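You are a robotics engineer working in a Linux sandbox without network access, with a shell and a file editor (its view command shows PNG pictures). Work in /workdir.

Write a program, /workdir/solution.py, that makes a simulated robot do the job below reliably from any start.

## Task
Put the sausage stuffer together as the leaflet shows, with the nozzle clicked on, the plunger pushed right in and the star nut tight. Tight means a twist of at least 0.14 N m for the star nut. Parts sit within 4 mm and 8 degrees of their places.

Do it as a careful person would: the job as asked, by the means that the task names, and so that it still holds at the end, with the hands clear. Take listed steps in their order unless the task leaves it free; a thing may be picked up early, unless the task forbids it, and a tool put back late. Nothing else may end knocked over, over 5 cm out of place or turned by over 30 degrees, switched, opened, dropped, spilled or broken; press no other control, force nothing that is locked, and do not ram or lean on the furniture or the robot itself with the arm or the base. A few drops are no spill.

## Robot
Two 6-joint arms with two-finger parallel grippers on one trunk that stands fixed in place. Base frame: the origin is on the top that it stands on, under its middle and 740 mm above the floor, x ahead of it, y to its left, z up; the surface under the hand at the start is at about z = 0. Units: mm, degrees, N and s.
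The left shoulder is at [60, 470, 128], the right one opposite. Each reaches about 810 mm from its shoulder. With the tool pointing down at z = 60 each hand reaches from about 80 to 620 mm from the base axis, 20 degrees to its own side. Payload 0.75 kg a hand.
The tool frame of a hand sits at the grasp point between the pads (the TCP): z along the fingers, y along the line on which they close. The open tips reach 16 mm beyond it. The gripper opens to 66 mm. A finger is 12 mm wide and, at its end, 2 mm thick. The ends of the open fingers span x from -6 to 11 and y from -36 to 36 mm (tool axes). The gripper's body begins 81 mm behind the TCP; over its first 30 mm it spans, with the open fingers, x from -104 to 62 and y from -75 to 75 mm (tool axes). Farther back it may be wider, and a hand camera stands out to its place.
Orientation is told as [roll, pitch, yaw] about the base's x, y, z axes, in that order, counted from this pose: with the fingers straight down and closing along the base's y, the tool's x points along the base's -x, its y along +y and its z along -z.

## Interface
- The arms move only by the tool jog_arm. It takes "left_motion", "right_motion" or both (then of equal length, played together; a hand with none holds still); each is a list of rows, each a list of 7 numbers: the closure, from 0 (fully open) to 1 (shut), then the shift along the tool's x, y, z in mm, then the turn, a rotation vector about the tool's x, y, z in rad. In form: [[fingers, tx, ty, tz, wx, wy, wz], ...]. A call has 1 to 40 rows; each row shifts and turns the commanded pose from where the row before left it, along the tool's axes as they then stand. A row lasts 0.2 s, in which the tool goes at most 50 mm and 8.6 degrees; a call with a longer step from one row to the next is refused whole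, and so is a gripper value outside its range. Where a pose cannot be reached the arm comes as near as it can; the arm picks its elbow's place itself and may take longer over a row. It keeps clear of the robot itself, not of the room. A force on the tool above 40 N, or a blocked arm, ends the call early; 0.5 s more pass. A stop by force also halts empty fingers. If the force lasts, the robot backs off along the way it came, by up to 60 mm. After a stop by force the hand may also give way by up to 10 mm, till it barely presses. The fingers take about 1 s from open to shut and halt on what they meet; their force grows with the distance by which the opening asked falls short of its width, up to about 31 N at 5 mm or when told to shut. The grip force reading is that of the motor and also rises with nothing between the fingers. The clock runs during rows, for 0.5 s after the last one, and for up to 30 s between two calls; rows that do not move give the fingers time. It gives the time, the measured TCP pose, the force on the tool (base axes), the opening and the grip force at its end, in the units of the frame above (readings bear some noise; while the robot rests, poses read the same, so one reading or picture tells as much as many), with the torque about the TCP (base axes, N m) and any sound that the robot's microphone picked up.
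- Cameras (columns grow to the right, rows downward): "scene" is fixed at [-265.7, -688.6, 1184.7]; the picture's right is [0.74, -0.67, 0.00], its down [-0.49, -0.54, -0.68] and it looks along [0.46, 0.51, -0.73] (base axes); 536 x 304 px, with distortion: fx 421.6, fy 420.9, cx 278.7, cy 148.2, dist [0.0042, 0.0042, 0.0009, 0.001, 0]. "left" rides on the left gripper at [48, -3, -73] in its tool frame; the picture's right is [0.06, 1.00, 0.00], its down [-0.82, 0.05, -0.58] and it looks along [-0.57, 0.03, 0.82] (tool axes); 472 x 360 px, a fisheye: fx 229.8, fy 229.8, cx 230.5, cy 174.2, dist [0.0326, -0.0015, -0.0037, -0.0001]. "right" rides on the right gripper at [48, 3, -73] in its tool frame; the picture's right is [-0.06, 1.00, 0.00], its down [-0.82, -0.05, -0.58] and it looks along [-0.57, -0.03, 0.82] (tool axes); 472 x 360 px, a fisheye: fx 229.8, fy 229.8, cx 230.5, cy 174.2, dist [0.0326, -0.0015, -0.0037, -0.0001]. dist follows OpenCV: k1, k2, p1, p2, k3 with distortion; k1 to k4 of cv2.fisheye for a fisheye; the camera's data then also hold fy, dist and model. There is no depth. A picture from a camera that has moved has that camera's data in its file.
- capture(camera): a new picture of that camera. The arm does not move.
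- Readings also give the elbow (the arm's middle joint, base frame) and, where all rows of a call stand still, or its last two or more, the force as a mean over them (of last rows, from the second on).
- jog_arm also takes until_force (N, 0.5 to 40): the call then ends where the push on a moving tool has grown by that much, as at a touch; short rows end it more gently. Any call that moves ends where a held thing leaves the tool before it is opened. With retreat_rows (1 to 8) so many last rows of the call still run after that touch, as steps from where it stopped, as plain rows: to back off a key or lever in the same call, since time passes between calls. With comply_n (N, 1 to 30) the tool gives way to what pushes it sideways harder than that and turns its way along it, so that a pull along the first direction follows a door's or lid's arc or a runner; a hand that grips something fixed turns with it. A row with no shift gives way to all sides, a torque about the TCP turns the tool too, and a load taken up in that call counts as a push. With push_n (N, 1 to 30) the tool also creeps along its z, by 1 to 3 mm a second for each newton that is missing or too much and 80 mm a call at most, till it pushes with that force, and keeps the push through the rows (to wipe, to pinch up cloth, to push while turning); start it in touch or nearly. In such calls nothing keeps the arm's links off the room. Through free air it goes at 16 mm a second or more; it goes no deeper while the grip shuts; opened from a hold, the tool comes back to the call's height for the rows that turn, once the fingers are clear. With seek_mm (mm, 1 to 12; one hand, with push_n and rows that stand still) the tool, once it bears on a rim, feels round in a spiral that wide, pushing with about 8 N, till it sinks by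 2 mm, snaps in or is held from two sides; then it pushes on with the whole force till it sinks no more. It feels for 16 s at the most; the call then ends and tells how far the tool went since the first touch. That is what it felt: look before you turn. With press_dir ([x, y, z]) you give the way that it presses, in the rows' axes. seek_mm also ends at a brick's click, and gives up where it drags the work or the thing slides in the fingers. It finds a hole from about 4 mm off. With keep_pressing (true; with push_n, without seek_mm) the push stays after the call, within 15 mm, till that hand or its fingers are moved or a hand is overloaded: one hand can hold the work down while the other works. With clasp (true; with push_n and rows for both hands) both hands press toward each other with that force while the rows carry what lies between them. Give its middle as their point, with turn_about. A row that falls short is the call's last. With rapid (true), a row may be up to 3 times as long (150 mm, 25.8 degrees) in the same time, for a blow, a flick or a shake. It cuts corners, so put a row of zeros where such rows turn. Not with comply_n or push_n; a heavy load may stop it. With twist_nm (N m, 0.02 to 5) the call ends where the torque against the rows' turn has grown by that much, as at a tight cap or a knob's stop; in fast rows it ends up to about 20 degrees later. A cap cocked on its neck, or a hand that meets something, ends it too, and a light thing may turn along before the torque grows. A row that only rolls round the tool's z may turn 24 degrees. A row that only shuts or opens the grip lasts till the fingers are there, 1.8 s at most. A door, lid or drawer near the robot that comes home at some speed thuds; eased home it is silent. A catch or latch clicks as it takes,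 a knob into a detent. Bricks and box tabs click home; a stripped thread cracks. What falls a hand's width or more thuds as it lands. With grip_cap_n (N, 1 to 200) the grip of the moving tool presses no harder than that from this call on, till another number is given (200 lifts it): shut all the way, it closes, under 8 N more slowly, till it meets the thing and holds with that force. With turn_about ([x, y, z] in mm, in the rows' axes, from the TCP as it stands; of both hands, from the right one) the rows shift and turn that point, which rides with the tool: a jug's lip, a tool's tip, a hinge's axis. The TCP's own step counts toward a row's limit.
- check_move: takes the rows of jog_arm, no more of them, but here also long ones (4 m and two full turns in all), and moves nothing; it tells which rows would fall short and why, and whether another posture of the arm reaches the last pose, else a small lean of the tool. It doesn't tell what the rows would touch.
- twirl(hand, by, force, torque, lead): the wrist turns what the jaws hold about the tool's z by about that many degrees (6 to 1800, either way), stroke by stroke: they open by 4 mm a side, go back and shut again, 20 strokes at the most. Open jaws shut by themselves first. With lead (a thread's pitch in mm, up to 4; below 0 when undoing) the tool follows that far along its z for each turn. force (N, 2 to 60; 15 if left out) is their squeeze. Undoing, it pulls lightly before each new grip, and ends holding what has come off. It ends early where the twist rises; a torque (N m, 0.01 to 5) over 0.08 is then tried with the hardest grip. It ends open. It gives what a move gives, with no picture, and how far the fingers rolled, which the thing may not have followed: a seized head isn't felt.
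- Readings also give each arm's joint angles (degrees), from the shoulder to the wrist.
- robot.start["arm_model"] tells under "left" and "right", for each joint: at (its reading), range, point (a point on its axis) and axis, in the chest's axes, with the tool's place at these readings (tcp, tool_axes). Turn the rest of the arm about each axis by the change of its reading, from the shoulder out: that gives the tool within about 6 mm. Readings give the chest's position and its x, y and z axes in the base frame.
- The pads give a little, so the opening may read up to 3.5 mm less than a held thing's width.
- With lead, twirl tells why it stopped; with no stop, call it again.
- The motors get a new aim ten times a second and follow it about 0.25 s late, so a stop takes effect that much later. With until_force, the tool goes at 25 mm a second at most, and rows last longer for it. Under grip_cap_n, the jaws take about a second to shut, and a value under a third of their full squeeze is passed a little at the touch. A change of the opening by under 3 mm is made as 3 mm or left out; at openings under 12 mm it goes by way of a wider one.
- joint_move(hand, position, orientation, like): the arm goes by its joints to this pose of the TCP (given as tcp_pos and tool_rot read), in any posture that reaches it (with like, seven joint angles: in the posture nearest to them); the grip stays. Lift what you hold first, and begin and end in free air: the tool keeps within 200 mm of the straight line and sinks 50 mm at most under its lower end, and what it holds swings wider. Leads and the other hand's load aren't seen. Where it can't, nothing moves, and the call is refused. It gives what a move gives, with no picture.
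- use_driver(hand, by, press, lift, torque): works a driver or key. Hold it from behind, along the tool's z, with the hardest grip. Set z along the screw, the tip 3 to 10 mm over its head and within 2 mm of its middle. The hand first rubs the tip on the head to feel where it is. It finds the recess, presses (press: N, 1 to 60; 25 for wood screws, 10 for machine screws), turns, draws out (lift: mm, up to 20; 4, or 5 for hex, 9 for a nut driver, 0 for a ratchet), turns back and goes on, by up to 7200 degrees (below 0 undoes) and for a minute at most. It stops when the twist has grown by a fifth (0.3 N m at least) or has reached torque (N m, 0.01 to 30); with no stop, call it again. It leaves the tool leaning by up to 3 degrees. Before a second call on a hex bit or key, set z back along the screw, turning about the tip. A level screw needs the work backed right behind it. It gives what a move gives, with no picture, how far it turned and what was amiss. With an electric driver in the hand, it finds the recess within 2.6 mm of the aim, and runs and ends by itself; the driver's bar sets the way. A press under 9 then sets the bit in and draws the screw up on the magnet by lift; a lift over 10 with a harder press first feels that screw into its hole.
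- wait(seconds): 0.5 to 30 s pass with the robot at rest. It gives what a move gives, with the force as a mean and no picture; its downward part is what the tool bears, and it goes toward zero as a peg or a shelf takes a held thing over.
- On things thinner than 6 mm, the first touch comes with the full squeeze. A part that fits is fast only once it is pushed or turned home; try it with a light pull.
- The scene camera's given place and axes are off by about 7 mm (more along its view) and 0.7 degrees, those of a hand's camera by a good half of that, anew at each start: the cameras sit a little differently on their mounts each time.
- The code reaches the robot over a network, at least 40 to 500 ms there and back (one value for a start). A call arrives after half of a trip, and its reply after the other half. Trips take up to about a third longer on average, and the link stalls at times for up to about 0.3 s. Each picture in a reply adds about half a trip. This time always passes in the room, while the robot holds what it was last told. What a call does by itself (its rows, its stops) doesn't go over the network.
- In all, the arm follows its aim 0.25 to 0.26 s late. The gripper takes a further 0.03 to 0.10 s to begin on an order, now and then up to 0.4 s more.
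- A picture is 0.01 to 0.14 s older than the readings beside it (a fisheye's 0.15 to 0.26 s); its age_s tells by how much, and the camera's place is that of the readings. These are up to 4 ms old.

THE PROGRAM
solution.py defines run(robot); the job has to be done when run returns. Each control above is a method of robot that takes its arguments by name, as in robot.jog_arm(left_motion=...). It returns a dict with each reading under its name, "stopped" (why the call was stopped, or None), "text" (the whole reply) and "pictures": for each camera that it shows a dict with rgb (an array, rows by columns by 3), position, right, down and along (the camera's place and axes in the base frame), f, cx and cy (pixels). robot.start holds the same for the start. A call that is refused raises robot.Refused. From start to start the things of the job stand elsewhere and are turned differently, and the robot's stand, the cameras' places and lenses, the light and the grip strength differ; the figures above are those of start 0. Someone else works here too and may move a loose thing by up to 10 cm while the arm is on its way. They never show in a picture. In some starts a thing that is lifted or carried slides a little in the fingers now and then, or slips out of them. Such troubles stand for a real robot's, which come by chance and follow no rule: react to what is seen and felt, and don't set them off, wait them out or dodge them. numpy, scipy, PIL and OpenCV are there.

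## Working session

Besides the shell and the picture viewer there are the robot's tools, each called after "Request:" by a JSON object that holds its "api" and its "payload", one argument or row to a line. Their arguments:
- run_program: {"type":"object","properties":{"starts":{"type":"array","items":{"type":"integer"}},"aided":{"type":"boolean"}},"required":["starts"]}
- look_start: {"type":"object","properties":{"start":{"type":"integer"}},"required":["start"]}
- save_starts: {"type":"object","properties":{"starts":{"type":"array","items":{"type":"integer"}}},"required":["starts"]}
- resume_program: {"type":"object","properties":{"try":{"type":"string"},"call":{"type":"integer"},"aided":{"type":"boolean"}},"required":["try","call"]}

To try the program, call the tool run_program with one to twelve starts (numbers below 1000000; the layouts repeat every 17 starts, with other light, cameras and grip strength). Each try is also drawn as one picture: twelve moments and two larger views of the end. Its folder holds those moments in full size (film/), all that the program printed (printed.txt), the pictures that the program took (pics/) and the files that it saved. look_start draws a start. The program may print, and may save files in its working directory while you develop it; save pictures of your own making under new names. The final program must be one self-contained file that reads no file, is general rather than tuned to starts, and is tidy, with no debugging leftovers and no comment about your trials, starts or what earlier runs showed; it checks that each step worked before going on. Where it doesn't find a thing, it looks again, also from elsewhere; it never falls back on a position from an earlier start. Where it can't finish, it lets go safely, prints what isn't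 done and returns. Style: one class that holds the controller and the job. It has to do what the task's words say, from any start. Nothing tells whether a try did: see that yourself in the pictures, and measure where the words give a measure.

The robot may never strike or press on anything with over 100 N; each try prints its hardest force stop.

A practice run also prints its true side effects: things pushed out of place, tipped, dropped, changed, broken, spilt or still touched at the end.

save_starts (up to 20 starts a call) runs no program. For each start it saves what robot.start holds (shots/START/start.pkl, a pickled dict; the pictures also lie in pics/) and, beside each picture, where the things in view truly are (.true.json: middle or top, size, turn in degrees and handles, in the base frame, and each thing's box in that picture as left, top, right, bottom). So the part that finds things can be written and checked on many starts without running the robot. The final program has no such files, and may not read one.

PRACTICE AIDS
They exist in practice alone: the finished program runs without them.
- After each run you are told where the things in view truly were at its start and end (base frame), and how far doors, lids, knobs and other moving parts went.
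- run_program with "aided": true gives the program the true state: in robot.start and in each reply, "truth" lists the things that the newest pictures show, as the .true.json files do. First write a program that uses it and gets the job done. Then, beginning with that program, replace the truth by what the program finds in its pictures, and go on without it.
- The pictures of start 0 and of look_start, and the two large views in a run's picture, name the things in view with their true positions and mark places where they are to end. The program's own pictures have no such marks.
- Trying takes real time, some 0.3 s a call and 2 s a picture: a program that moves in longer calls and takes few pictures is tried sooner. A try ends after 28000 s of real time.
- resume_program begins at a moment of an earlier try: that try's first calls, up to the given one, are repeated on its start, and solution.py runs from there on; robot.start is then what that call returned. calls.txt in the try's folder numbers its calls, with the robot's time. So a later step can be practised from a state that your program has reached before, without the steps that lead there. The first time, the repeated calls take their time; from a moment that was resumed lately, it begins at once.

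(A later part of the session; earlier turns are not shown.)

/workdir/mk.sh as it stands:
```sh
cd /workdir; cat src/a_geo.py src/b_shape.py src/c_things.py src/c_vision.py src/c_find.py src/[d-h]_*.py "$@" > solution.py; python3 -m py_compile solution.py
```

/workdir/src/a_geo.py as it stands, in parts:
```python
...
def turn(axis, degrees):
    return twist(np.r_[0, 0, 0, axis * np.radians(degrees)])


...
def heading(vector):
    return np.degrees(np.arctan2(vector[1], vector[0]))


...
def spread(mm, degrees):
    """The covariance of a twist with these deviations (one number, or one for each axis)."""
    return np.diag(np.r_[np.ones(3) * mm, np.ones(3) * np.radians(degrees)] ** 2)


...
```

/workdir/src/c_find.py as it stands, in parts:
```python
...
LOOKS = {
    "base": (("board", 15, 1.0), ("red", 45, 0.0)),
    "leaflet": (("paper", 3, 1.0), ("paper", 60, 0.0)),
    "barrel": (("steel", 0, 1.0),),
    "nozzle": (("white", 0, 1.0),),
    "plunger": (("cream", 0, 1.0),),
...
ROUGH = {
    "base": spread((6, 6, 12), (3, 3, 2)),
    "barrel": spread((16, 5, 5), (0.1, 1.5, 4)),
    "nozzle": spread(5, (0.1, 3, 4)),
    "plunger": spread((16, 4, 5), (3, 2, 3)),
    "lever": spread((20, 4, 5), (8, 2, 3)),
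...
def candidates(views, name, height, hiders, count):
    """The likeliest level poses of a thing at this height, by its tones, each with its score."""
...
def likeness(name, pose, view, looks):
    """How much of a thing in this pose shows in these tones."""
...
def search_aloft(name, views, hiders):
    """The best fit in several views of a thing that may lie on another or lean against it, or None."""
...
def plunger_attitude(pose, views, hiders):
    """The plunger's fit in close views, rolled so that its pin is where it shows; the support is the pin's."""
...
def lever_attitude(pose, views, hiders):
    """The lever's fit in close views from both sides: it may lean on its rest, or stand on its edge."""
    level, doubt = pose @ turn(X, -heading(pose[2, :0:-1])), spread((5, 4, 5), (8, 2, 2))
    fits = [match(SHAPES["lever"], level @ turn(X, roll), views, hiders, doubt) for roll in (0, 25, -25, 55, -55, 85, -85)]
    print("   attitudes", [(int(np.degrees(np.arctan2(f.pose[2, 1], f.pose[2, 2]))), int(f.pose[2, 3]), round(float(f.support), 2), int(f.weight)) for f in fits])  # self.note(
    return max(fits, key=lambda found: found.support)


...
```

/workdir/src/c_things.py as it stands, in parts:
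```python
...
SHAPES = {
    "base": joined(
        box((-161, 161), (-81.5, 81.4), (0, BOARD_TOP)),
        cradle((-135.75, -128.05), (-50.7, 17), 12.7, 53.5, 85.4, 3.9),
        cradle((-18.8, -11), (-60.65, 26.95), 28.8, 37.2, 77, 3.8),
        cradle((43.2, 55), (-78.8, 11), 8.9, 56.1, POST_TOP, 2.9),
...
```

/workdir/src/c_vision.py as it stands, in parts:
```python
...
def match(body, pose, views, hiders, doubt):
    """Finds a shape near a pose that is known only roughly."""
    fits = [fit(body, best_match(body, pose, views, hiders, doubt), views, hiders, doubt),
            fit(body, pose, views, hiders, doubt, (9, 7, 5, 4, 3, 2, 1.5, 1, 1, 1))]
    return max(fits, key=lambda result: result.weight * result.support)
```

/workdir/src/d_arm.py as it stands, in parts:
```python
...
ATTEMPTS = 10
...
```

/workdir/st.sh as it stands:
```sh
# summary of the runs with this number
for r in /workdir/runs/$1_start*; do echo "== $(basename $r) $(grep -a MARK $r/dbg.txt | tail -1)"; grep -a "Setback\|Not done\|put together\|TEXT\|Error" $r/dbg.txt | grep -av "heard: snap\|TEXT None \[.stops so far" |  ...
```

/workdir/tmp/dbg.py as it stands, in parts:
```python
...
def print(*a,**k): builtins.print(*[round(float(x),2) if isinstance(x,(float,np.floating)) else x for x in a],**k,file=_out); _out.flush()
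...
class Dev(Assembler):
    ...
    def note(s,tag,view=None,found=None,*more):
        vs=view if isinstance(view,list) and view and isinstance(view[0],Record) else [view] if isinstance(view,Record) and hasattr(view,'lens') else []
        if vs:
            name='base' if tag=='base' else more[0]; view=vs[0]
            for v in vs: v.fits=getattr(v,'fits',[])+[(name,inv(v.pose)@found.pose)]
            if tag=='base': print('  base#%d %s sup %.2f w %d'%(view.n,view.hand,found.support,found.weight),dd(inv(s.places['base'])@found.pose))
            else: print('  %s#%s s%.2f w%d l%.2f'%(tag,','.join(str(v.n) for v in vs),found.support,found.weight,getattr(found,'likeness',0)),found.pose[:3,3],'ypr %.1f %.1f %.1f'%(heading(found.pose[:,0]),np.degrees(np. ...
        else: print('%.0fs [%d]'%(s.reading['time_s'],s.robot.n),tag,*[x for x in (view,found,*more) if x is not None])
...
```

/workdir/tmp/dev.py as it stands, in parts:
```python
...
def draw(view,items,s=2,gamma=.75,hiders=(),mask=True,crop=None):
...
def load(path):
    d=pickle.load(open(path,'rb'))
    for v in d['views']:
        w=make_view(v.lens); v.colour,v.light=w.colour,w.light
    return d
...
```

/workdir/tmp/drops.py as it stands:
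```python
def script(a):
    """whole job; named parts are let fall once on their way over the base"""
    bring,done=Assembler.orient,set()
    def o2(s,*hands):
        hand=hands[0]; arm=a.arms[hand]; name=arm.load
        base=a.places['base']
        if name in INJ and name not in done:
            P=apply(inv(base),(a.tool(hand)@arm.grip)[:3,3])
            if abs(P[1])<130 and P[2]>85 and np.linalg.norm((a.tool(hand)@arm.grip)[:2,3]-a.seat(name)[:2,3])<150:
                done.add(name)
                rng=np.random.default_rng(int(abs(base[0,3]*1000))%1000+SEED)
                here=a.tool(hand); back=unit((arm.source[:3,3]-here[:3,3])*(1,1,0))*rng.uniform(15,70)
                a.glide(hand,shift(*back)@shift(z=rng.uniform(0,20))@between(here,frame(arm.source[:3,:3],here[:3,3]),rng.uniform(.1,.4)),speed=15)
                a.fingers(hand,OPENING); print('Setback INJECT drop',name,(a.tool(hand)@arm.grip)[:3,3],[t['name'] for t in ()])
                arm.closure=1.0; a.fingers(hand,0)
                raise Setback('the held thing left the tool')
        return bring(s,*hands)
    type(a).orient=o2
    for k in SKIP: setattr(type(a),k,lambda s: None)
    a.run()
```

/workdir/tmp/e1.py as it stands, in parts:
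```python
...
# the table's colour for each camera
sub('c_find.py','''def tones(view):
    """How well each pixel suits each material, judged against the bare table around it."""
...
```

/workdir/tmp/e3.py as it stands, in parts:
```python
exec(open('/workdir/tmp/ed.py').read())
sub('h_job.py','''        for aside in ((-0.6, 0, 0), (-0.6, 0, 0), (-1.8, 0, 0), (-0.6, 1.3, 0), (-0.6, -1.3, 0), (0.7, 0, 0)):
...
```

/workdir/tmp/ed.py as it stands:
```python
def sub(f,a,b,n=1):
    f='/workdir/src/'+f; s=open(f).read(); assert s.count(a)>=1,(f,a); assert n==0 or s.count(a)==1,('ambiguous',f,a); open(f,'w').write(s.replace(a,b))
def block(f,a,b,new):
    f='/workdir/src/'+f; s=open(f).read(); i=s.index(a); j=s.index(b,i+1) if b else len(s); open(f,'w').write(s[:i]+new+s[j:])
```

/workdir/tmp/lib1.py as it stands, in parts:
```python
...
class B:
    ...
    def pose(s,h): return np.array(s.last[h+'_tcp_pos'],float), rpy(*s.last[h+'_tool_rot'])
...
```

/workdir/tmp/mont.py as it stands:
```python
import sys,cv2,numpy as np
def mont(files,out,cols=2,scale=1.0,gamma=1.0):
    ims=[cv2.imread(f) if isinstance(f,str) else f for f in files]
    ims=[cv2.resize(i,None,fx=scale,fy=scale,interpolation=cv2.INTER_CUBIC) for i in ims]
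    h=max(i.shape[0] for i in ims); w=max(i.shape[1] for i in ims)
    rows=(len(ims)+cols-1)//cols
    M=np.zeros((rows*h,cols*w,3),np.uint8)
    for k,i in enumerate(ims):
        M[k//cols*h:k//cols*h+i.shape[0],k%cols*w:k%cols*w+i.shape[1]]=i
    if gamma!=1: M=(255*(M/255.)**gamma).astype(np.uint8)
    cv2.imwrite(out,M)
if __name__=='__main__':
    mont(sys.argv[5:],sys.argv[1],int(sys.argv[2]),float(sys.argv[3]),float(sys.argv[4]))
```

```bash
cd /workdir; python3 - <<'E'
exec(open('/workdir/tmp/ed.py').read())
sub('c_find.py','heading(pose[2, :0:-1])','heading(pose[2, [2, 1]])')
E
for s in 51 52 53 54; do echo == $s; grep -n "INJECT\|aloft\|Setback\|Not done\|located\|attitude#\| roll " runs/067_start$s/dbg.txt | grep -v "stops so far" | awk '/INJECT/{f=1} f' | cut -c1-175 | head -42; done
```

```text
== 51
99:Setback INJECT drop barrel [385.8 146.7 148.8] []
100:Setback while seating the barrel: the held thing left the tool
113:  located#28 s0.66 w74 l0.78 [ 74.4 103.5  28.7] ypr -94.7 4.0 0.2 barrel
117:  located#29 s0.68 w132 l0.75 [ 75.1 104.7  30.5] ypr -94.9 3.2 -0.4 barrel
159:  located#39 s0.94 w42 l0.99 [445.3 377.4  30.2] ypr -121.0 -0.4 -0.0 nozzle
169:Setback INJECT drop nozzle [426.4 320.9 111. ] []
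170:Setback while clicking the nozzle on: the held thing left the tool
174:  located#44 s0.93 w32 l1.00 [384.9 342.8  16.7] ypr -175.3 -0.2 -0.0 nozzle
178:  located#45 s0.92 w38 l1.00 [386.5 343.6  16.9] ypr -175.0 -6.4 -0.0 nozzle
218:  located#53 s0.85 w121 l0.80 [ 305.8 -129.9   32.4] ypr -83.5 0.5 -1.1 plunger
230:Setback INJECT drop plunger [405.8 -80.8 135.8] []
231:Setback while putting the plunger in: the held thing left the tool
238:  located#59 s0.56 w72 l0.39 [ 350.5 -107.2  129. ] ypr -102.4 -1.4 -3.1 plunger
242:  located#60 s0.50 w90 l0.53 [ 375.6 -109.   128.8] ypr -98.2 -1.3 -8.5 plunger
252:   aloft [([417.0, -77.0, 48.0], 0.5, 210, 0.57), ([417.0, -77.0, 48.0], 0.49, 210, 0.57), ([417.0, -77.0, 48.0], 0.46, 194, 0.57), ([416.0, -77.0, 49.0], 0.44, 188, 0.57)
260:  attitude#64,65 s0.28 w0 l0.00 [ 388.  -112.9  122.4] ypr -94.7 -2.4 -50.2 plunger 129.68
267:  located#67 s0.59 w54 l0.34 [420.1 -61.1  30.8] ypr -93.1 -1.5 6.0 plunger
307:   aloft [([400.0, -81.0, 61.0], 0.31, 93, 0.58), ([393.0, -79.0, 71.0], 0.3, 91, 0.54), ([389.0, -79.0, 74.0], 0.27, 87, 0.53), ([397.0, 75.0, 81.0], 0.31, 75, 0.01), ([3
308:Setback while putting the plunger in: the plunger was not found
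352:   aloft [([411.0, -80.0, 59.0], 0.4, 112, 0.61), ([410.0, -79.0, 56.0], 0.39, 108, 0.61), ([409.0, -79.0, 57.0], 0.38, 108, 0.6), ([409.0, -79.0, 57.0], 0.38, 105, 0.6), 
353:Setback while putting the plunger in: the plunger was not found
361:  located#94 s0.59 w54 l0.38 [419.8 -79.1  28.1] ypr -93.6 -1.3 7.7 plunger
401:   aloft [([416.0, -77.0, 47.0], 0.45, 145, 0.71), ([414.0, -78.0, 49.0], 0.41, 134, 0.7), ([411.0, -78.0, 53.0], 0.37, 122, 0.58), ([410.0, -78.0, 54.0], 0.36, 122, 0.57)
402:Setback while putting the plunger in: the plunger was not found
403:Not done: putting the plunger in, pushing the plunger right in, putting the lever on, checking lever and plunger, starting the nut, tightening the nut, checking the nozzle
== 52
99:Setback INJECT drop barrel [370.3 130.7 155.2] []
100:Setback while seating the barrel: the held thing left the tool
107:  located#26 s0.54 w106 l0.99 [231.9 119.4  31.6] ypr -88.0 1.5 -0.0 barrel
111:  located#27 s0.62 w119 l1.00 [232.4 118.9  30.7] ypr -88.2 3.4 0.1 barrel
121:   aloft [([232.0, 119.0, 30.0], 0.63, 328, 0.98), ([232.0, 119.0, 30.0], 0.63, 327, 0.98), ([232.0, 119.0, 30.0], 0.63, 327, 0.98), ([232.0, 119.0, 30.0], 0.63, 327, 0.98
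122:  aloft#28,29,30 s0.63 w328 l0.00 [232.2 119.1  30. ] ypr -88.1 2.8 -0.6 barrel
170:  located#40 s0.91 w44 l0.99 [291.3 356.5  30.1] ypr -87.1 0.4 -0.0 nozzle
181:Setback while clicking the nozzle on: stopped in row 8 (left hand): the held thing left the tool; the commanded pose is now the measured one
185:  located#45 s0.91 w39 l0.99 [345.1 325.5  10.6] ypr -87.2 1.1 0.0 nozzle
189:  located#46 s0.88 w39 l1.00 [346.  325.8  15.1] ypr -85.8 0.5 0.0 nozzle
199:Setback INJECT drop nozzle [394.1 295.4 101.8] []
200:Setback while clicking the nozzle on: the held thing left the tool
204:  located#51 s0.87 w43 l1.00 [395.2 280.5  15.4] ypr -87.5 3.6 -0.0 nozzle
244:  located#59 s0.83 w133 l0.79 [212.6 -69.2  29.7] ypr -107.6 -1.9 3.0 plunger
255:Setback INJECT drop plunger [398.8 -67.3 141.8] []
256:Setback while putting the plunger in: the held thing left the tool
260:  located#64 s0.68 w89 l0.70 [410.7 -64.4  32.3] ypr -83.5 -0.2 4.7 plunger
270:   aloft [([409.0, -72.0, 54.0], 0.69, 367, 0.71), ([409.0, -72.0, 54.0], 0.69, 367, 0.71), ([409.0, -72.0, 54.0], 0.68, 363, 0.71), ([409.0, -72.0, 54.0], 0.68, 362, 0.71
271:  aloft#65,66,67 s0.69 w367 l0.00 [409.  -72.4  54.3] ypr -80.9 -25.0 3.9 plunger
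279:  attitude#68,69 s0.61 w0 l0.00 [409.1 -72.6  55.8] ypr -81.1 -24.6 65.1 plunger 94.13
280:612s [363] roll left 180 [10, 15]
299:Setback while putting the plunger in: stopped in row 19 (right hand): the held thing left the tool; the commanded pose is now the measured one
303:  located#76 s0.79 w133 l0.93 [375.9 -70.   32.5] ypr -47.8 1.4 12.4 plunger
307:  located#77 s0.80 w121 l0.86 [375.2 -70.2  31.7] ypr -48.2 3.3 3.6 plunger
317:   aloft [([376.0, -70.0, 30.0], 0.74, 340, 0.8), ([376.0, -69.0, 30.0], 0.74, 340, 0.8), ([376.0, -70.0, 30.0], 0.74, 339, 0.8), ([376.0, -69.0, 30.0], 0.74, 339, 0.8), (
318:  aloft#78,79,80 s0.74 w340 l0.00 [375.5 -69.5  30.1] ypr -48.3 3.2 8.1 plunger
326:  attitude#81,82 s0.66 w0 l0.00 [375.4 -69.8  30.3] ypr -48.2 3.3 -85.8 plunger 87.42
327:730s [415] roll right 0 [-45, -40, -35, -30, -25, -20, -15, -10, -5, 0, 5, 10]
357:  located#90 s0.79 w142 l0.87 [ 257.9 -290.8   19.5] ypr -90.6 -2.2 0.6 plunger
365:  attitude#91,92 s0.58 w0 l0.00 [ 258.6 -293.2   19.2] ypr -90.9 -4.3 -85.4 plunger 91.42
366:828s [470] roll right 0 [-35, -30, -25, -20, -15, -10, -5, 0, 5, 10, 15, 20, 25, 30, 35, 40, 45]
376:Setback while putting the plunger in: the right arm falls short
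380:  located#96 s0.82 w153 l0.82 [ 265.1 -297.    19.5] ypr -88.0 -3.4 -6.2 plunger
388:  attitude#97,98 s0.68 w0 l0.00 [ 266.2 -299.2   20.6] ypr -88.2 -3.6 -7.9 plunger 8.7
463:  located#114 s0.94 w172 l0.81 [ 396.4 -233.7    9.4] ypr -67.4 1.1 3.9 lever
471:  attitude#115,116 s0.69 w307 l0.00 [ 396.  -234.6   10.2] ypr -67.5 -0.1 -0.4 lever 0.37
502:  located#124 s0.93 w161 l0.82 [303.6 -44.1   3.3] ypr 90.1 1.5 4.5 lever
510:  attitude#125,126 s0.71 w333 l0.00 [304.2 -44.2   5.8] ypr 89.9 1.1 -0.3 lever 1.13
522:Setback INJECT drop lever [392.2 -22.7 162.2] []
523:Setback while putting the lever on: the held thing left the tool
535:  located#133 s0.59 w76 l0.73 [322.7 -94.7   8.6] ypr -69.7 -0.9 12.7 lever
546:  located#136 s0.54 w79 l0.56 [283.7  11.7 152.5] ypr 89.0 -5.1 -33.5 lever
== 53
99:Setback INJECT drop barrel [379.2 220.8 138.3] []
100:Setback while seating the barrel: the held thing left the tool
107:  located#26 s0.70 w42 l0.56 [427.9 223.8  29.4] ypr 88.8 -4.3 0.0 barrel
111:  located#27 s0.52 w57 l0.99 [388.8 213.9  56. ] ypr -61.3 -0.3 0.2 barrel
130:  located#33 s0.51 w33 l0.88 [426.  204.1  17.5] ypr 134.8 -1.1 -0.2 barrel
141:  located#36 s0.58 w39 l1.00 [ 350.2 -410.4  149.6] ypr 178.2 1.7 -0.1 barrel
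148:  located#38 s0.55 w66 l0.84 [ 427.5 -573.2   15.6] ypr 179.3 0.6 -0.0 barrel
165:   aloft [([393.0, 210.0, 66.0], 0.73, 391, 0.93), ([393.0, 210.0, 66.0], 0.73, 391, 0.93), ([393.0, 210.0, 66.0], 0.73, 391, 0.93), ([393.0, 210.0, 66.0], 0.73, 390, 0.93
166:  aloft#41,42,43 s0.73 w391 l0.00 [392.8 210.4  65.6] ypr -58.1 22.6 0.3 barrel
210:  located#53 s0.92 w42 l1.00 [328.8 398.   29.4] ypr -55.4 0.4 0.0 nozzle
220:Setback INJECT drop nozzle [389.5 380.1  90.2] []
221:Setback while clicking the nozzle on: the held thing left the tool
225:  located#58 s0.86 w37 l0.99 [386.2 395.7  12.7] ypr -82.0 -1.1 0.0 nozzle
264:  located#66 s0.81 w142 l0.84 [275.  -90.7  21.4] ypr -53.1 -1.1 2.5 plunger
297:  located#74 s0.80 w117 l0.95 [288.9  41.2  14. ] ypr -75.5 -3.1 -1.7 plunger
309:Setback INJECT drop plunger [404.7  28.1 132.9] []
310:Setback while putting the plunger in: the held thing left the tool
327:  located#82 s0.86 w49 l0.66 [411.6   6.5  28.5] ypr -104.5 -1.0 -0.8 plunger
366:   aloft [([393.0, 20.0, 54.0], 0.71, 279, 0.62), ([393.0, 20.0, 54.0], 0.71, 279, 0.62), ([393.0, 20.0, 54.0], 0.71, 279, 0.62), ([393.0, 20.0, 54.0], 0.7, 278, 0.62), ([
367:  aloft#91,92,93 s0.71 w279 l0.00 [392.8  19.8  53.7] ypr -83.0 -25.1 3.3 plunger
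375:  attitude#94,95 s0.72 w0 l0.00 [392.8  19.9  53.5] ypr -83.0 -25.2 4.4 plunger 25.63
450:  located#111 s0.95 w159 l0.83 [ 453.7 -230.     6.7] ypr -105.9 0.2 -2.9 lever
458:  attitude#112,113 s0.72 w305 l0.00 [ 452.6 -229.7    7. ] ypr -105.7 -0.3 -0.5 lever 0.57
490:  located#121 s0.91 w155 l0.82 [288.4  18.3   9.3] ypr 119.8 3.3 2.4 lever
498:  attitude#122,123 s0.76 w298 l0.00 [289.1  18.3   6.2] ypr 119.7 1.9 -0.4 lever 1.89
510:Setback INJECT drop lever [352.9  49.9 161.8] []
511:Setback while putting the lever on: the held thing left the tool
524:  located#130 s0.87 w131 l0.84 [357.9  51.5  18.4] ypr 122.5 -2.2 -7.8 lever
534:   aloft [([357.0, 52.0, 24.0], 0.82, 407, 0.83), ([357.0, 52.0, 24.0], 0.82, 407, 0.83), ([357.0, 52.0, 24.0], 0.82, 406, 0.84), ([357.0, 52.0, 24.0], 0.82, 405, 0.84), (
535:  aloft#131,132,133 s0.82 w407 l0.00 [357.2  51.9  24.2] ypr 122.2 -6.3 -9.3 lever
543:  attitude#134,135 s0.73 w304 l0.00 [357.5  51.7  24.2] ypr 122.3 -6.3 -10.8 lever 12.55
== 54
100:Setback INJECT drop barrel [389.1 114.4 149.2] []
101:Setback while seating the barrel: the held thing left the tool
115:  located#28 s0.61 w43 l0.91 [434.5 145.6  44.1] ypr -78.6 -3.8 0.4 barrel
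126:  located#31 s0.56 w86 l0.66 [452.  642.9 134.7] ypr -177.8 1.8 0.1 barrel
133:  located#33 s0.61 w53 l0.32 [236.3 580.3 162.8] ypr -179.5 0.1 -0.1 barrel
152:  located#38 s0.63 w42 l1.00 [ 614.3 -272.9  162. ] ypr 90.7 0.4 0.0 barrel
166:   aloft [([403.0, 108.0, 94.0], 0.73, 528, 0.89), ([403.0, 108.0, 94.0], 0.73, 527, 0.89), ([403.0, 108.0, 94.0], 0.73, 526, 0.89), ([405.0, 107.0, 88.0], 0.42, 287, 0.86
167:  aloft#40,41,42 s0.73 w528 l0.00 [403.2 108.5  94.5] ypr -78.5 -7.6 -0.1 barrel
211:  located#52 s0.89 w42 l0.98 [357.9 382.2  27.4] ypr -78.9 0.8 0.1 nozzle
221:Setback INJECT drop nozzle [400.7 292.8  93.6] []
222:Setback while clicking the nozzle on: the held thing left the tool
226:  located#57 s0.78 w33 l1.00 [400.8 277.2  13.4] ypr -86.4 2.8 -0.0 nozzle
265:  located#65 s0.88 w131 l0.80 [ 288.  -126.3   32.8] ypr -96.3 0.5 1.3 plunger
277:Setback INJECT drop plunger [374.2 -90.3 148.7] []
278:Setback while putting the plunger in: the held thing left the tool
282:  located#70 s0.79 w138 l0.88 [ 358.6 -141.2   27.5] ypr -97.4 -7.5 -1.9 plunger
286:  located#71 s0.79 w120 l0.88 [ 358.5 -142.2   28.6] ypr -97.6 -8.8 -2.7 plunger
296:   aloft [([359.0, -144.0, 29.0], 0.79, 387, 0.74), ([359.0, -144.0, 29.0], 0.79, 387, 0.74), ([359.0, -144.0, 29.0], 0.79, 387, 0.74), ([359.0, -144.0, 29.0], 0.79, 387, 
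297:  aloft#72,73,74 s0.79 w387 l0.00 [ 359.  -143.6   29. ] ypr -97.5 -10.7 2.2 plunger
305:  attitude#75,76 s0.63 w0 l0.00 [ 358.4 -142.4   28.7] ypr -97.7 -11.4 78.4 plunger 87.84
306:637s [361] roll right 180 [-20, -15, -10, -5, 0, 5, 10, 15, 20, 25, 30, 35]
320:Setback while putting the plunger in: the plunger has moved
324:  located#82 s0.72 w124 l0.88 [ 359.4 -138.5   32. ] ypr -97.3 -0.7 1.3 plunger
334:   aloft [([359.0, -144.0, 29.0], 0.79, 385, 0.75), ([359.0, -144.0, 29.0], 0.78, 385, 0.75), ([359.0, -144.0, 29.0], 0.78, 384, 0.75), ([359.0, -144.0, 29.0], 0.78, 384, 
335:  aloft#83,84,85 s0.79 w385 l0.00 [ 358.9 -143.8   29.1] ypr -97.4 -10.8 3.5 plunger
343:  attitude#86,87 s0.70 w0 l0.00 [ 358.5 -143.3   29.6] ypr -97.5 -10.7 78.7 plunger 93.67
344:735s [403] roll right 180 [-20, -15, -10, -5, 0, 5, 10, 15, 20, 25, 30, 35]
348:Setback while putting the plunger in: the right arm falls short
352:  located#88 s0.80 w114 l0.89 [ 358.4 -142.3   28.7] ypr -97.5 -9.1 -2.3 plunger
362:   aloft [([359.0, -143.0, 29.0], 0.8, 385, 0.77), ([359.0, -143.0, 29.0], 0.8, 385, 0.77), ([359.0, -143.0, 29.0], 0.8, 385, 0.77), ([359.0, -143.0, 29.0], 0.8, 385, 0.77
363:  aloft#89,90,91 s0.80 w385 l0.00 [ 358.7 -143.4   28.9] ypr -97.5 -10.9 0.9 plunger
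371:  attitude#92,93 s0.53 w0 l0.00 [ 357.8 -142.7   30.3] ypr -97.9 -10.3 79.3 plunger 87.2
372:802s [429] roll right 180 [-20, -15, -10, -5, 0, 5, 10, 15, 20, 25, 30, 35]
402:  located#101 s0.79 w141 l0.89 [ 237.7 -289.6   18.2] ypr 165.1 -2.4 -1.5 plunger
410:  attitude#102,103 s0.65 w0 l0.00 [ 236.9 -289.6   16.7] ypr 165.0 -5.6 84.4 plunger 89.84
411:896s [477] roll right 180 [-30, -25, -20, -15, -10, -5, 0, 5, 10, 15, 20, 25, 30, 35, 40, 45]
424:  located#107 s0.58 w98 l0.84 [ 239.8 -274.9   18.2] ypr 160.3 -1.3 -2.6 plunger
434:   aloft [([238.0, -276.0, 19.0], 0.81, 361, 0.6), ([238.0, -276.0, 19.0], 0.8, 354, 0.6), ([241.0, -273.0, 12.0], 0.56, 228, 0.65), ([213.0, -267.0, 16.0], 0.53, 235, 0.5
435:  aloft#108,109,110 s0.81 w361 l0.00 [ 238.1 -276.4   18.8] ypr 160.8 -4.2 22.5 plunger
443:  attitude#111,112 s0.71 w0 l0.00 [ 235.3 -275.3   19.5] ypr 160.6 -3.1 25.6 plunger 25.83
521:  located#128 s0.95 w168 l0.84 [ 426.6 -318.3    5.8] ypr 108.3 0.4 -2.9 lever
529:  attitude#129,130 s0.87 w389 l0.00 [ 427.  -317.3    6.5] ypr 108.1 1.2 -0.1 lever 1.21
```

```bash
cd /workdir; cat > tmp/t6.py <<'E'
exec(open('/workdir/tmp/dev.py').read())
d=load('runs/067_start51/log.pkl'); V=d['views']
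name='plunger'; ims=[]
for cs in ((61,62,63),):
    views=[V[c] for c in cs]; hiders=[(SHAPES[n],T) for n,T in views[0].places.items() if n!=name]
    doubt=ROUGH[name]+spread((0,0,8),(0,7,0))
    poses=[pose for height in (30,50,70,90) for pose,_ in candidates(views[:1],name,height,hiders,2)]
    fits=[match(SHAPES[name],pose@turn(Y,pitch),views,hiders,doubt) for pose in poses for pitch in (-30,-15,0,15,30)]
    best=max(fits,key=lambda f:f.weight*f.support)
    for roll in (0,30,-30,60,-60,90,-90):
        f=match(SHAPES[name],best.pose@turn(X,roll),views,hiders,doubt+spread(0,(10,0,0)))
        print(roll,'s%.2f w%d'%(f.support,f.weight),f.pose[:3,3],'ypr %.0f %.0f %.0f'%(heading(f.pose[:,0]),np.degrees(np.arcsin(f.pose[2,0])),heading(f.pose[2,[2,1]])))
        fits.append(f)
    best=max(fits,key=lambda f:f.weight*f.support)
    ims+=[draw(v,[(SHAPES[name],best.pose)],2,hiders=hiders,crop=(best.pose[:3,3],120)) for v in views]
mont(ims,'tmp/a.png',3)
E
python3 tmp/t6.py
```

```text
0 s0.85 w362 [418.9  -77.86  50.48] ypr -89 -21 45
30 s0.85 w362 [418.91 -77.85  50.47] ypr -89 -21 45
-30 s0.79 w333 [418.97 -77.75  50.42] ypr -89 -21 -45
60 s0.85 w362 [418.91 -77.87  50.51] ypr -89 -21 45
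-60 s0.79 w333 [418.96 -77.75  50.41] ypr -89 -21 -45
90 s0.81 w333 [418.93 -77.77  50.43] ypr -89 -21 134
-90 s0.79 w333 [418.96 -77.76  50.39] ypr -89 -21 -46
```

View /workdir/tmp/a.png

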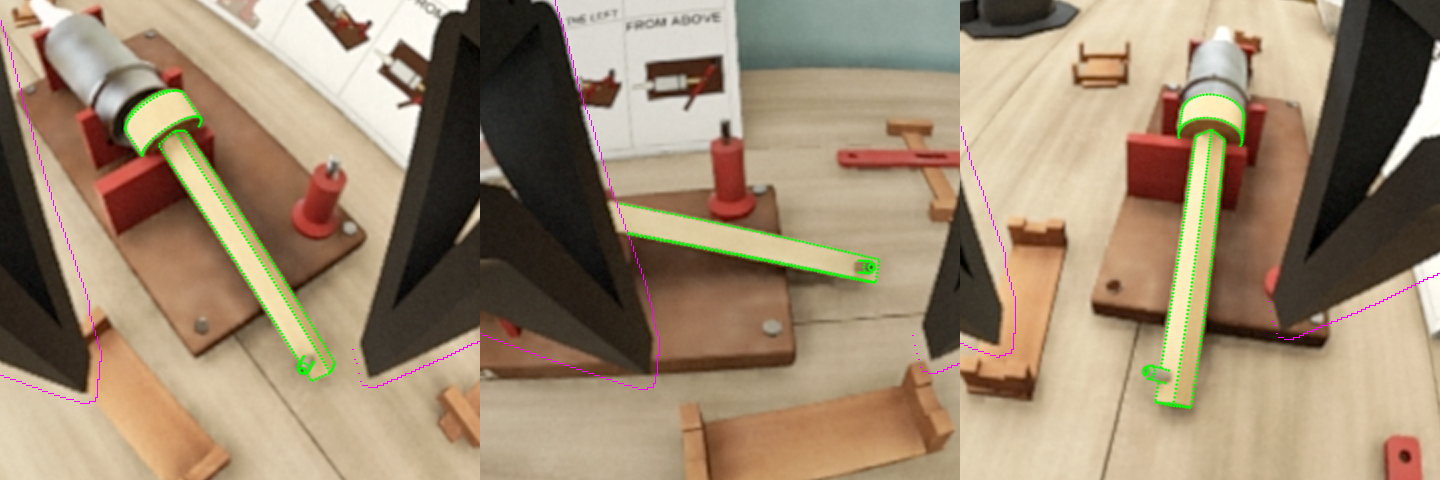

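```bash
cd /workdir; python3 - <<'E'
exec(open('/workdir/tmp/ed.py').read())
block('c_find.py','def search_aloft(','def plunger_attitude(','''def search_aloft(name, views, hiders):
    """The best fit in several views of a thing that may lie on another or lean against it, or None."""
    def best(poses, roll):
        fits = [match(SHAPES[name], pose, views, hiders, ROUGH[name] + spread((0, 0, 8), (roll, 7, 0))) for pose in poses]
        for found in fits:
            found.likeness = np.mean([likeness(name, found.pose, view, LOOKS[name]) for view in views])
        return max(fits, key=lambda found: found.weight * found.support * found.likeness)

    levels = [pose for height in (30, 50, 70, 90) for pose, _ in candidates(views[:1], name, height, hiders, 2)]
    if not levels:
        return None
    pitched = best([pose @ turn(Y, pitch) for pose in levels for pitch in (-30, -15, 0, 15, 30)], 0).pose
    found = best([pitched @ turn(X, roll) for roll in (0, 35, -35)], 10)
    print("   aloft", found.pose[:3, 3], found.support, found.weight, found.likeness)  # self.note(
    return found if found.support > 0.62 and found.likeness > 0.3 else None


''')
E
cat > tmp/xd.py <<'E'
INJ={'barrel','plunger','lever','nut'}; SKIP=('tighten_nut',); SEED=0; ATTEMPTS=6
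E
sh mk.sh tmp/dbg.py tmp/drops.py tmp/xd.py
```

```text
(no output)
```

Request:
{"api": "run_program", "payload": {
  "starts": [51,55,56,57],
  "aided": true
}}

```text
start 51: the program ran to its end; ended at 2028 s after 1342 calls; force stops 0; side effects: none; picture: runs/068_start51/film.png
truly, at the start (base frame, mm): stuffer barrel middle [273.0, 259.0, 42.0], turned 10.0 degrees; plunger middle [308.0, -132.0, 33.0], turned -83.0 degrees; stuffer lever middle [570.0, -306.0, 8.0], turned -90.0 degrees; sausage nozzle middle [446.0, 379.0, 30.0], turned -141.0 degrees; star nut middle [448.0, 276.0, 11.0], turned 154.0 degrees; barrel rest middle [269.0, 260.0, 15.0], turned -80.0 degrees; plunger rest middle [307.0, -124.0, 14.0], turned -83.0 degrees; nozzle rest middle [444.0, 374.0, 13.0], turned -121.0 degrees; leaflet middle [703.0, 117.0, 133.0], turned -89.0 degrees; lever rest middle [561.0, -272.0, 8.0], turned 180.0 degrees
truly, at the end (base frame, mm): stuffer barrel middle [419.0, 119.0, 68.0], turned -180.0 degrees; plunger middle [420.0, 58.0, 68.0], turned -90.0 degrees; stuffer lever middle [401.0, -19.0, 78.0], turned 144.0 degrees; sausage nozzle middle [419.0, 225.0, 68.0], turned -24.0 degrees; star nut middle [490.0, -85.0, 101.0], turned -30.0 degrees; nozzle rest middle [444.0, 374.0, 13.0], turned -121.0 degrees; barrel rest middle [269.0, 260.0, 15.0], turned -80.0 degrees; plunger rest middle [300.0, -131.0, 14.0], turned -81.0 degrees; lever rest middle [561.0, -272.0, 8.0], turned 180.0 degrees

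start 55: the program ran to its end; ended at 2030 s after 1088 calls; force stops 0; side effects: none; picture: runs/068_start55/film.png
truly, at the start (base frame, mm): stuffer barrel middle [100.0, 159.0, 42.0], turned 22.0 degrees; plunger middle [123.0, -172.0, 33.0], turned -117.0 degrees; stuffer lever middle [394.0, -205.0, 6.0], turned -175.0 degrees; sausage nozzle middle [195.0, 370.0, 30.0], turned -108.0 degrees; star nut middle [376.0, 300.0, 11.0], turned 18.0 degrees; leaflet middle [608.0, 157.0, 133.0], turned -90.0 degrees; nozzle rest middle [195.0, 364.0, 13.0], turned -88.0 degrees; meat basin middle [580.0, 580.0, 36.0], turned -90.0 degrees; lever rest middle [380.0, -290.0, 8.0], turned 180.0 degrees; barrel rest middle [96.0, 159.0, 15.0], turned -68.0 degrees
truly, at the end (base frame, mm): stuffer barrel middle [319.0, 119.0, 68.0], turned 0.0 degrees; plunger middle [320.0, 58.0, 68.0], turned -89.0 degrees; stuffer lever middle [301.0, -21.0, 78.0], turned 144.0 degrees; sausage nozzle middle [319.0, 225.0, 68.0], turned 180.0 degrees; star nut middle [390.0, -85.0, 101.0], turned 160.0 degrees; nozzle rest middle [194.0, 363.0, 13.0], turned -94.0 degrees; lever rest middle [380.0, -290.0, 8.0], turned 180.0 degrees; meat basin middle [580.0, 580.0, 36.0], turned -90.0 degrees; plunger rest middle [126.0, -165.0, 14.0], turned -118.0 degrees

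start 56: the program ran to its end; ended at 1704 s after 913 calls; force stops 0; side effects: none; picture: runs/068_start56/film.png
truly, at the start (base frame, mm): stuffer barrel middle [147.0, 215.0, 42.0], turned 33.0 degrees; plunger middle [250.0, -101.0, 33.0], turned -94.0 degrees; stuffer lever middle [415.0, -196.0, 8.0], turned 88.0 degrees; sausage nozzle middle [243.0, 424.0, 30.0], turned -145.0 degrees; star nut middle [377.0, 412.0, 11.0], turned -124.0 degrees; nozzle rest middle [239.0, 419.0, 13.0], turned -125.0 degrees; barrel rest middle [143.0, 215.0, 15.0], turned -57.0 degrees; lever rest middle [430.0, -240.0, 8.0], turned -180.0 degrees; leaflet middle [589.0, 257.0, 133.0], turned -82.0 degrees
truly, at the end (base frame, mm): stuffer barrel middle [369.0, 167.0, 68.0], turned -179.0 degrees; plunger middle [278.0, -431.0, 18.0], turned -137.0 degrees; stuffer lever middle [415.0, -196.0, 8.0], turned 88.0 degrees; sausage nozzle middle [369.0, 274.0, 68.0], turned -180.0 degrees; star nut middle [280.0, -355.0, 11.0], turned 164.0 degrees; nozzle rest middle [239.0, 419.0, 13.0], turned -125.0 degrees; lever rest middle [430.0, -240.0, 8.0], turned -180.0 degrees; barrel rest middle [143.0, 215.0, 15.0], turned -57.0 degrees; leaflet middle [589.0, 257.0, 133.0], turned -82.0 degrees; plunger rest middle [247.0, -94.0, 14.0], turned -94.0 degrees

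start 57: the program ran to its end; ended at 1588 s after 922 calls; force stops 0; side effects: none; picture: runs/068_start57/film.png
truly, at the start (base frame, mm): stuffer barrel middle [224.0, 174.0, 42.0], turned 21.0 degrees; plunger middle [223.0, -130.0, 33.0], turned -115.0 degrees; stuffer lever middle [480.0, -390.0, 8.0], turned -141.0 degrees; sausage nozzle middle [268.0, 372.0, 30.0], turned -141.0 degrees; star nut middle [458.0, 276.0, 11.0], turned 172.0 degrees; plunger rest middle [226.0, -123.0, 14.0], turned -115.0 degrees; barrel rest middle [220.0, 174.0, 15.0], turned -69.0 degrees; nozzle rest middle [265.0, 367.0, 13.0], turned -121.0 degrees; leaflet middle [662.0, 73.0, 133.0], turned -83.0 degrees; lever rest middle [551.0, -314.0, 8.0], turned -167.0 degrees
truly, at the end (base frame, mm): stuffer barrel middle [419.0, 119.0, 68.0], turned 0.0 degrees; plunger middle [420.0, 58.0, 68.0], turned -90.0 degrees; stuffer lever middle [401.0, -19.0, 78.0], turned 144.0 degrees; sausage nozzle middle [419.0, 225.0, 68.0], turned -7.0 degrees; star nut middle [647.0, -207.0, 11.0], turned 98.0 degrees; nozzle rest middle [264.0, 368.0, 13.0], turned -125.0 degrees; barrel rest middle [220.0, 174.0, 15.0], turned -69.0 degrees; lever rest middle [551.0, -314.0, 8.0], turned -167.0 degrees; plunger rest middle [223.0, -124.0, 14.0], turned -114.0 degrees
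```

```bash
cd /workdir; python3 tmp/tidy.py; wc -l solution.py; python3 -c "import ast;ast.parse(open('solution.py').read())"; sh st.sh 068 220 | head -60
```

```text
unused name __init__
lines 1870 longest 144
1870 solution.py
== 068_start51 MARK check_lever2 call 1341 t=2023
Setback INJECT drop barrel [397.5 135.1 159.1] []
Setback while seating the barrel: the held thing left the tool
Setback while seating the barrel: the barrel jams in the cradles
Setback while seating the barrel: the barrel jams in the cradles
 [561] TEXT None ['heard: thud']
Setback INJECT drop plunger [370.7 -99.3 144.3] []
Setback while putting the plunger in: the held thing left the tool
 [917] TEXT None ['heard: thud']
Setback INJECT drop lever [352.3 -29.9 161.3] []
Setback while putting the lever on: the held thing left the tool
 [1073] TEXT None ['heard: thud']
Setback INJECT drop nut [ 447.3 -138.1 149.1] []
Setback while starting the nut: the held thing left the tool
The stuffer is put together.
== 068_start55 MARK check_lever2 call 1087 t=2023
Setback INJECT drop barrel [262.5 128.5 140.1] []
Setback while seating the barrel: the held thing left the tool
Setback while seating the barrel: the barrel jams in the cradles
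 [430] TEXT None ['heard: thud']
Setback INJECT drop plunger [273. -96.1 138.1] []
Setback while putting the plunger in: the held thing left the tool
 [705] TEXT None ['heard: thud']
Setback INJECT drop lever [315.3 -32.6 149.1] []
Setback while putting the lever on: the held thing left the tool
Setback INJECT drop nut [ 391.2 -100.8 154.6] []
Setback while starting the nut: the held thing left the tool
The stuffer is put together.
== 068_start56 MARK plungerheld call 613 t=1166
Setback INJECT drop barrel [328.8 179.2 144.7] []
Setback while seating the barrel: the held thing left the tool
Setback while seating the barrel: the barrel has moved
Setback while seating the barrel: the barrel has moved
Setback while seating the barrel: the barrel has moved
Setback INJECT drop plunger [344.4 -39.5 130.5] []
Setback while putting the plunger in: the held thing left the tool
 [667] TEXT stopped in row 7 (right hand): the held thing left the tool; the commanded pose is now the measured one ['stopped in row 7 (right hand): the held thing left the tool; the commanded pose is now the measured on
Setback while putting the plunger in: stopped in row 7 (right hand): the held thing left the tool; the commanded pose is now the measured one
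Setback while putting the plunger in: the plunger lies out of reach
Setback while putting the plunger in: the plunger lies out of reach
Setback while putting the plunger in: the plunger lies out of reach
Setback while putting the plunger in: the plunger lies out of reach
Not done: putting the plunger in, pushing the plunger right in, putting the lever on, checking lever and plunger, starting the nut, tightening the nut, checking the nozzle again, checking lever and plunger again
== 068_start57 MARK nutheld call 822 t=1407
Setback INJECT drop barrel [387.6 124.4 145.8] []
Setback while seating the barrel: the held thing left the tool
 [411] TEXT None ['heard: thud']
Setback INJECT drop plunger [371.9 -81. 139. ] []
Setback while putting the plunger in: the held thing left the tool
 [642] TEXT None ['heard: thud']
Setback INJECT drop lever [354.1 -1.5 150.1] []
Setback while putting the lever on: the held thing left the tool
 [825] TEXT None ['heard: thud']
Setback INJECT drop nut [ 443.4 -133.3 153.4] []
Setback while starting the nut: the held thing left the tool
Setback while starting the nut: the nut has fallen out of reach
Setback while starting the nut: the nut has fallen out of reach
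Setback while starting the nut: the nut has fallen out of reach
Setback while starting the nut: the nut has fallen out of reach
Setback while starting the nut: the nut has fallen out of reach
```

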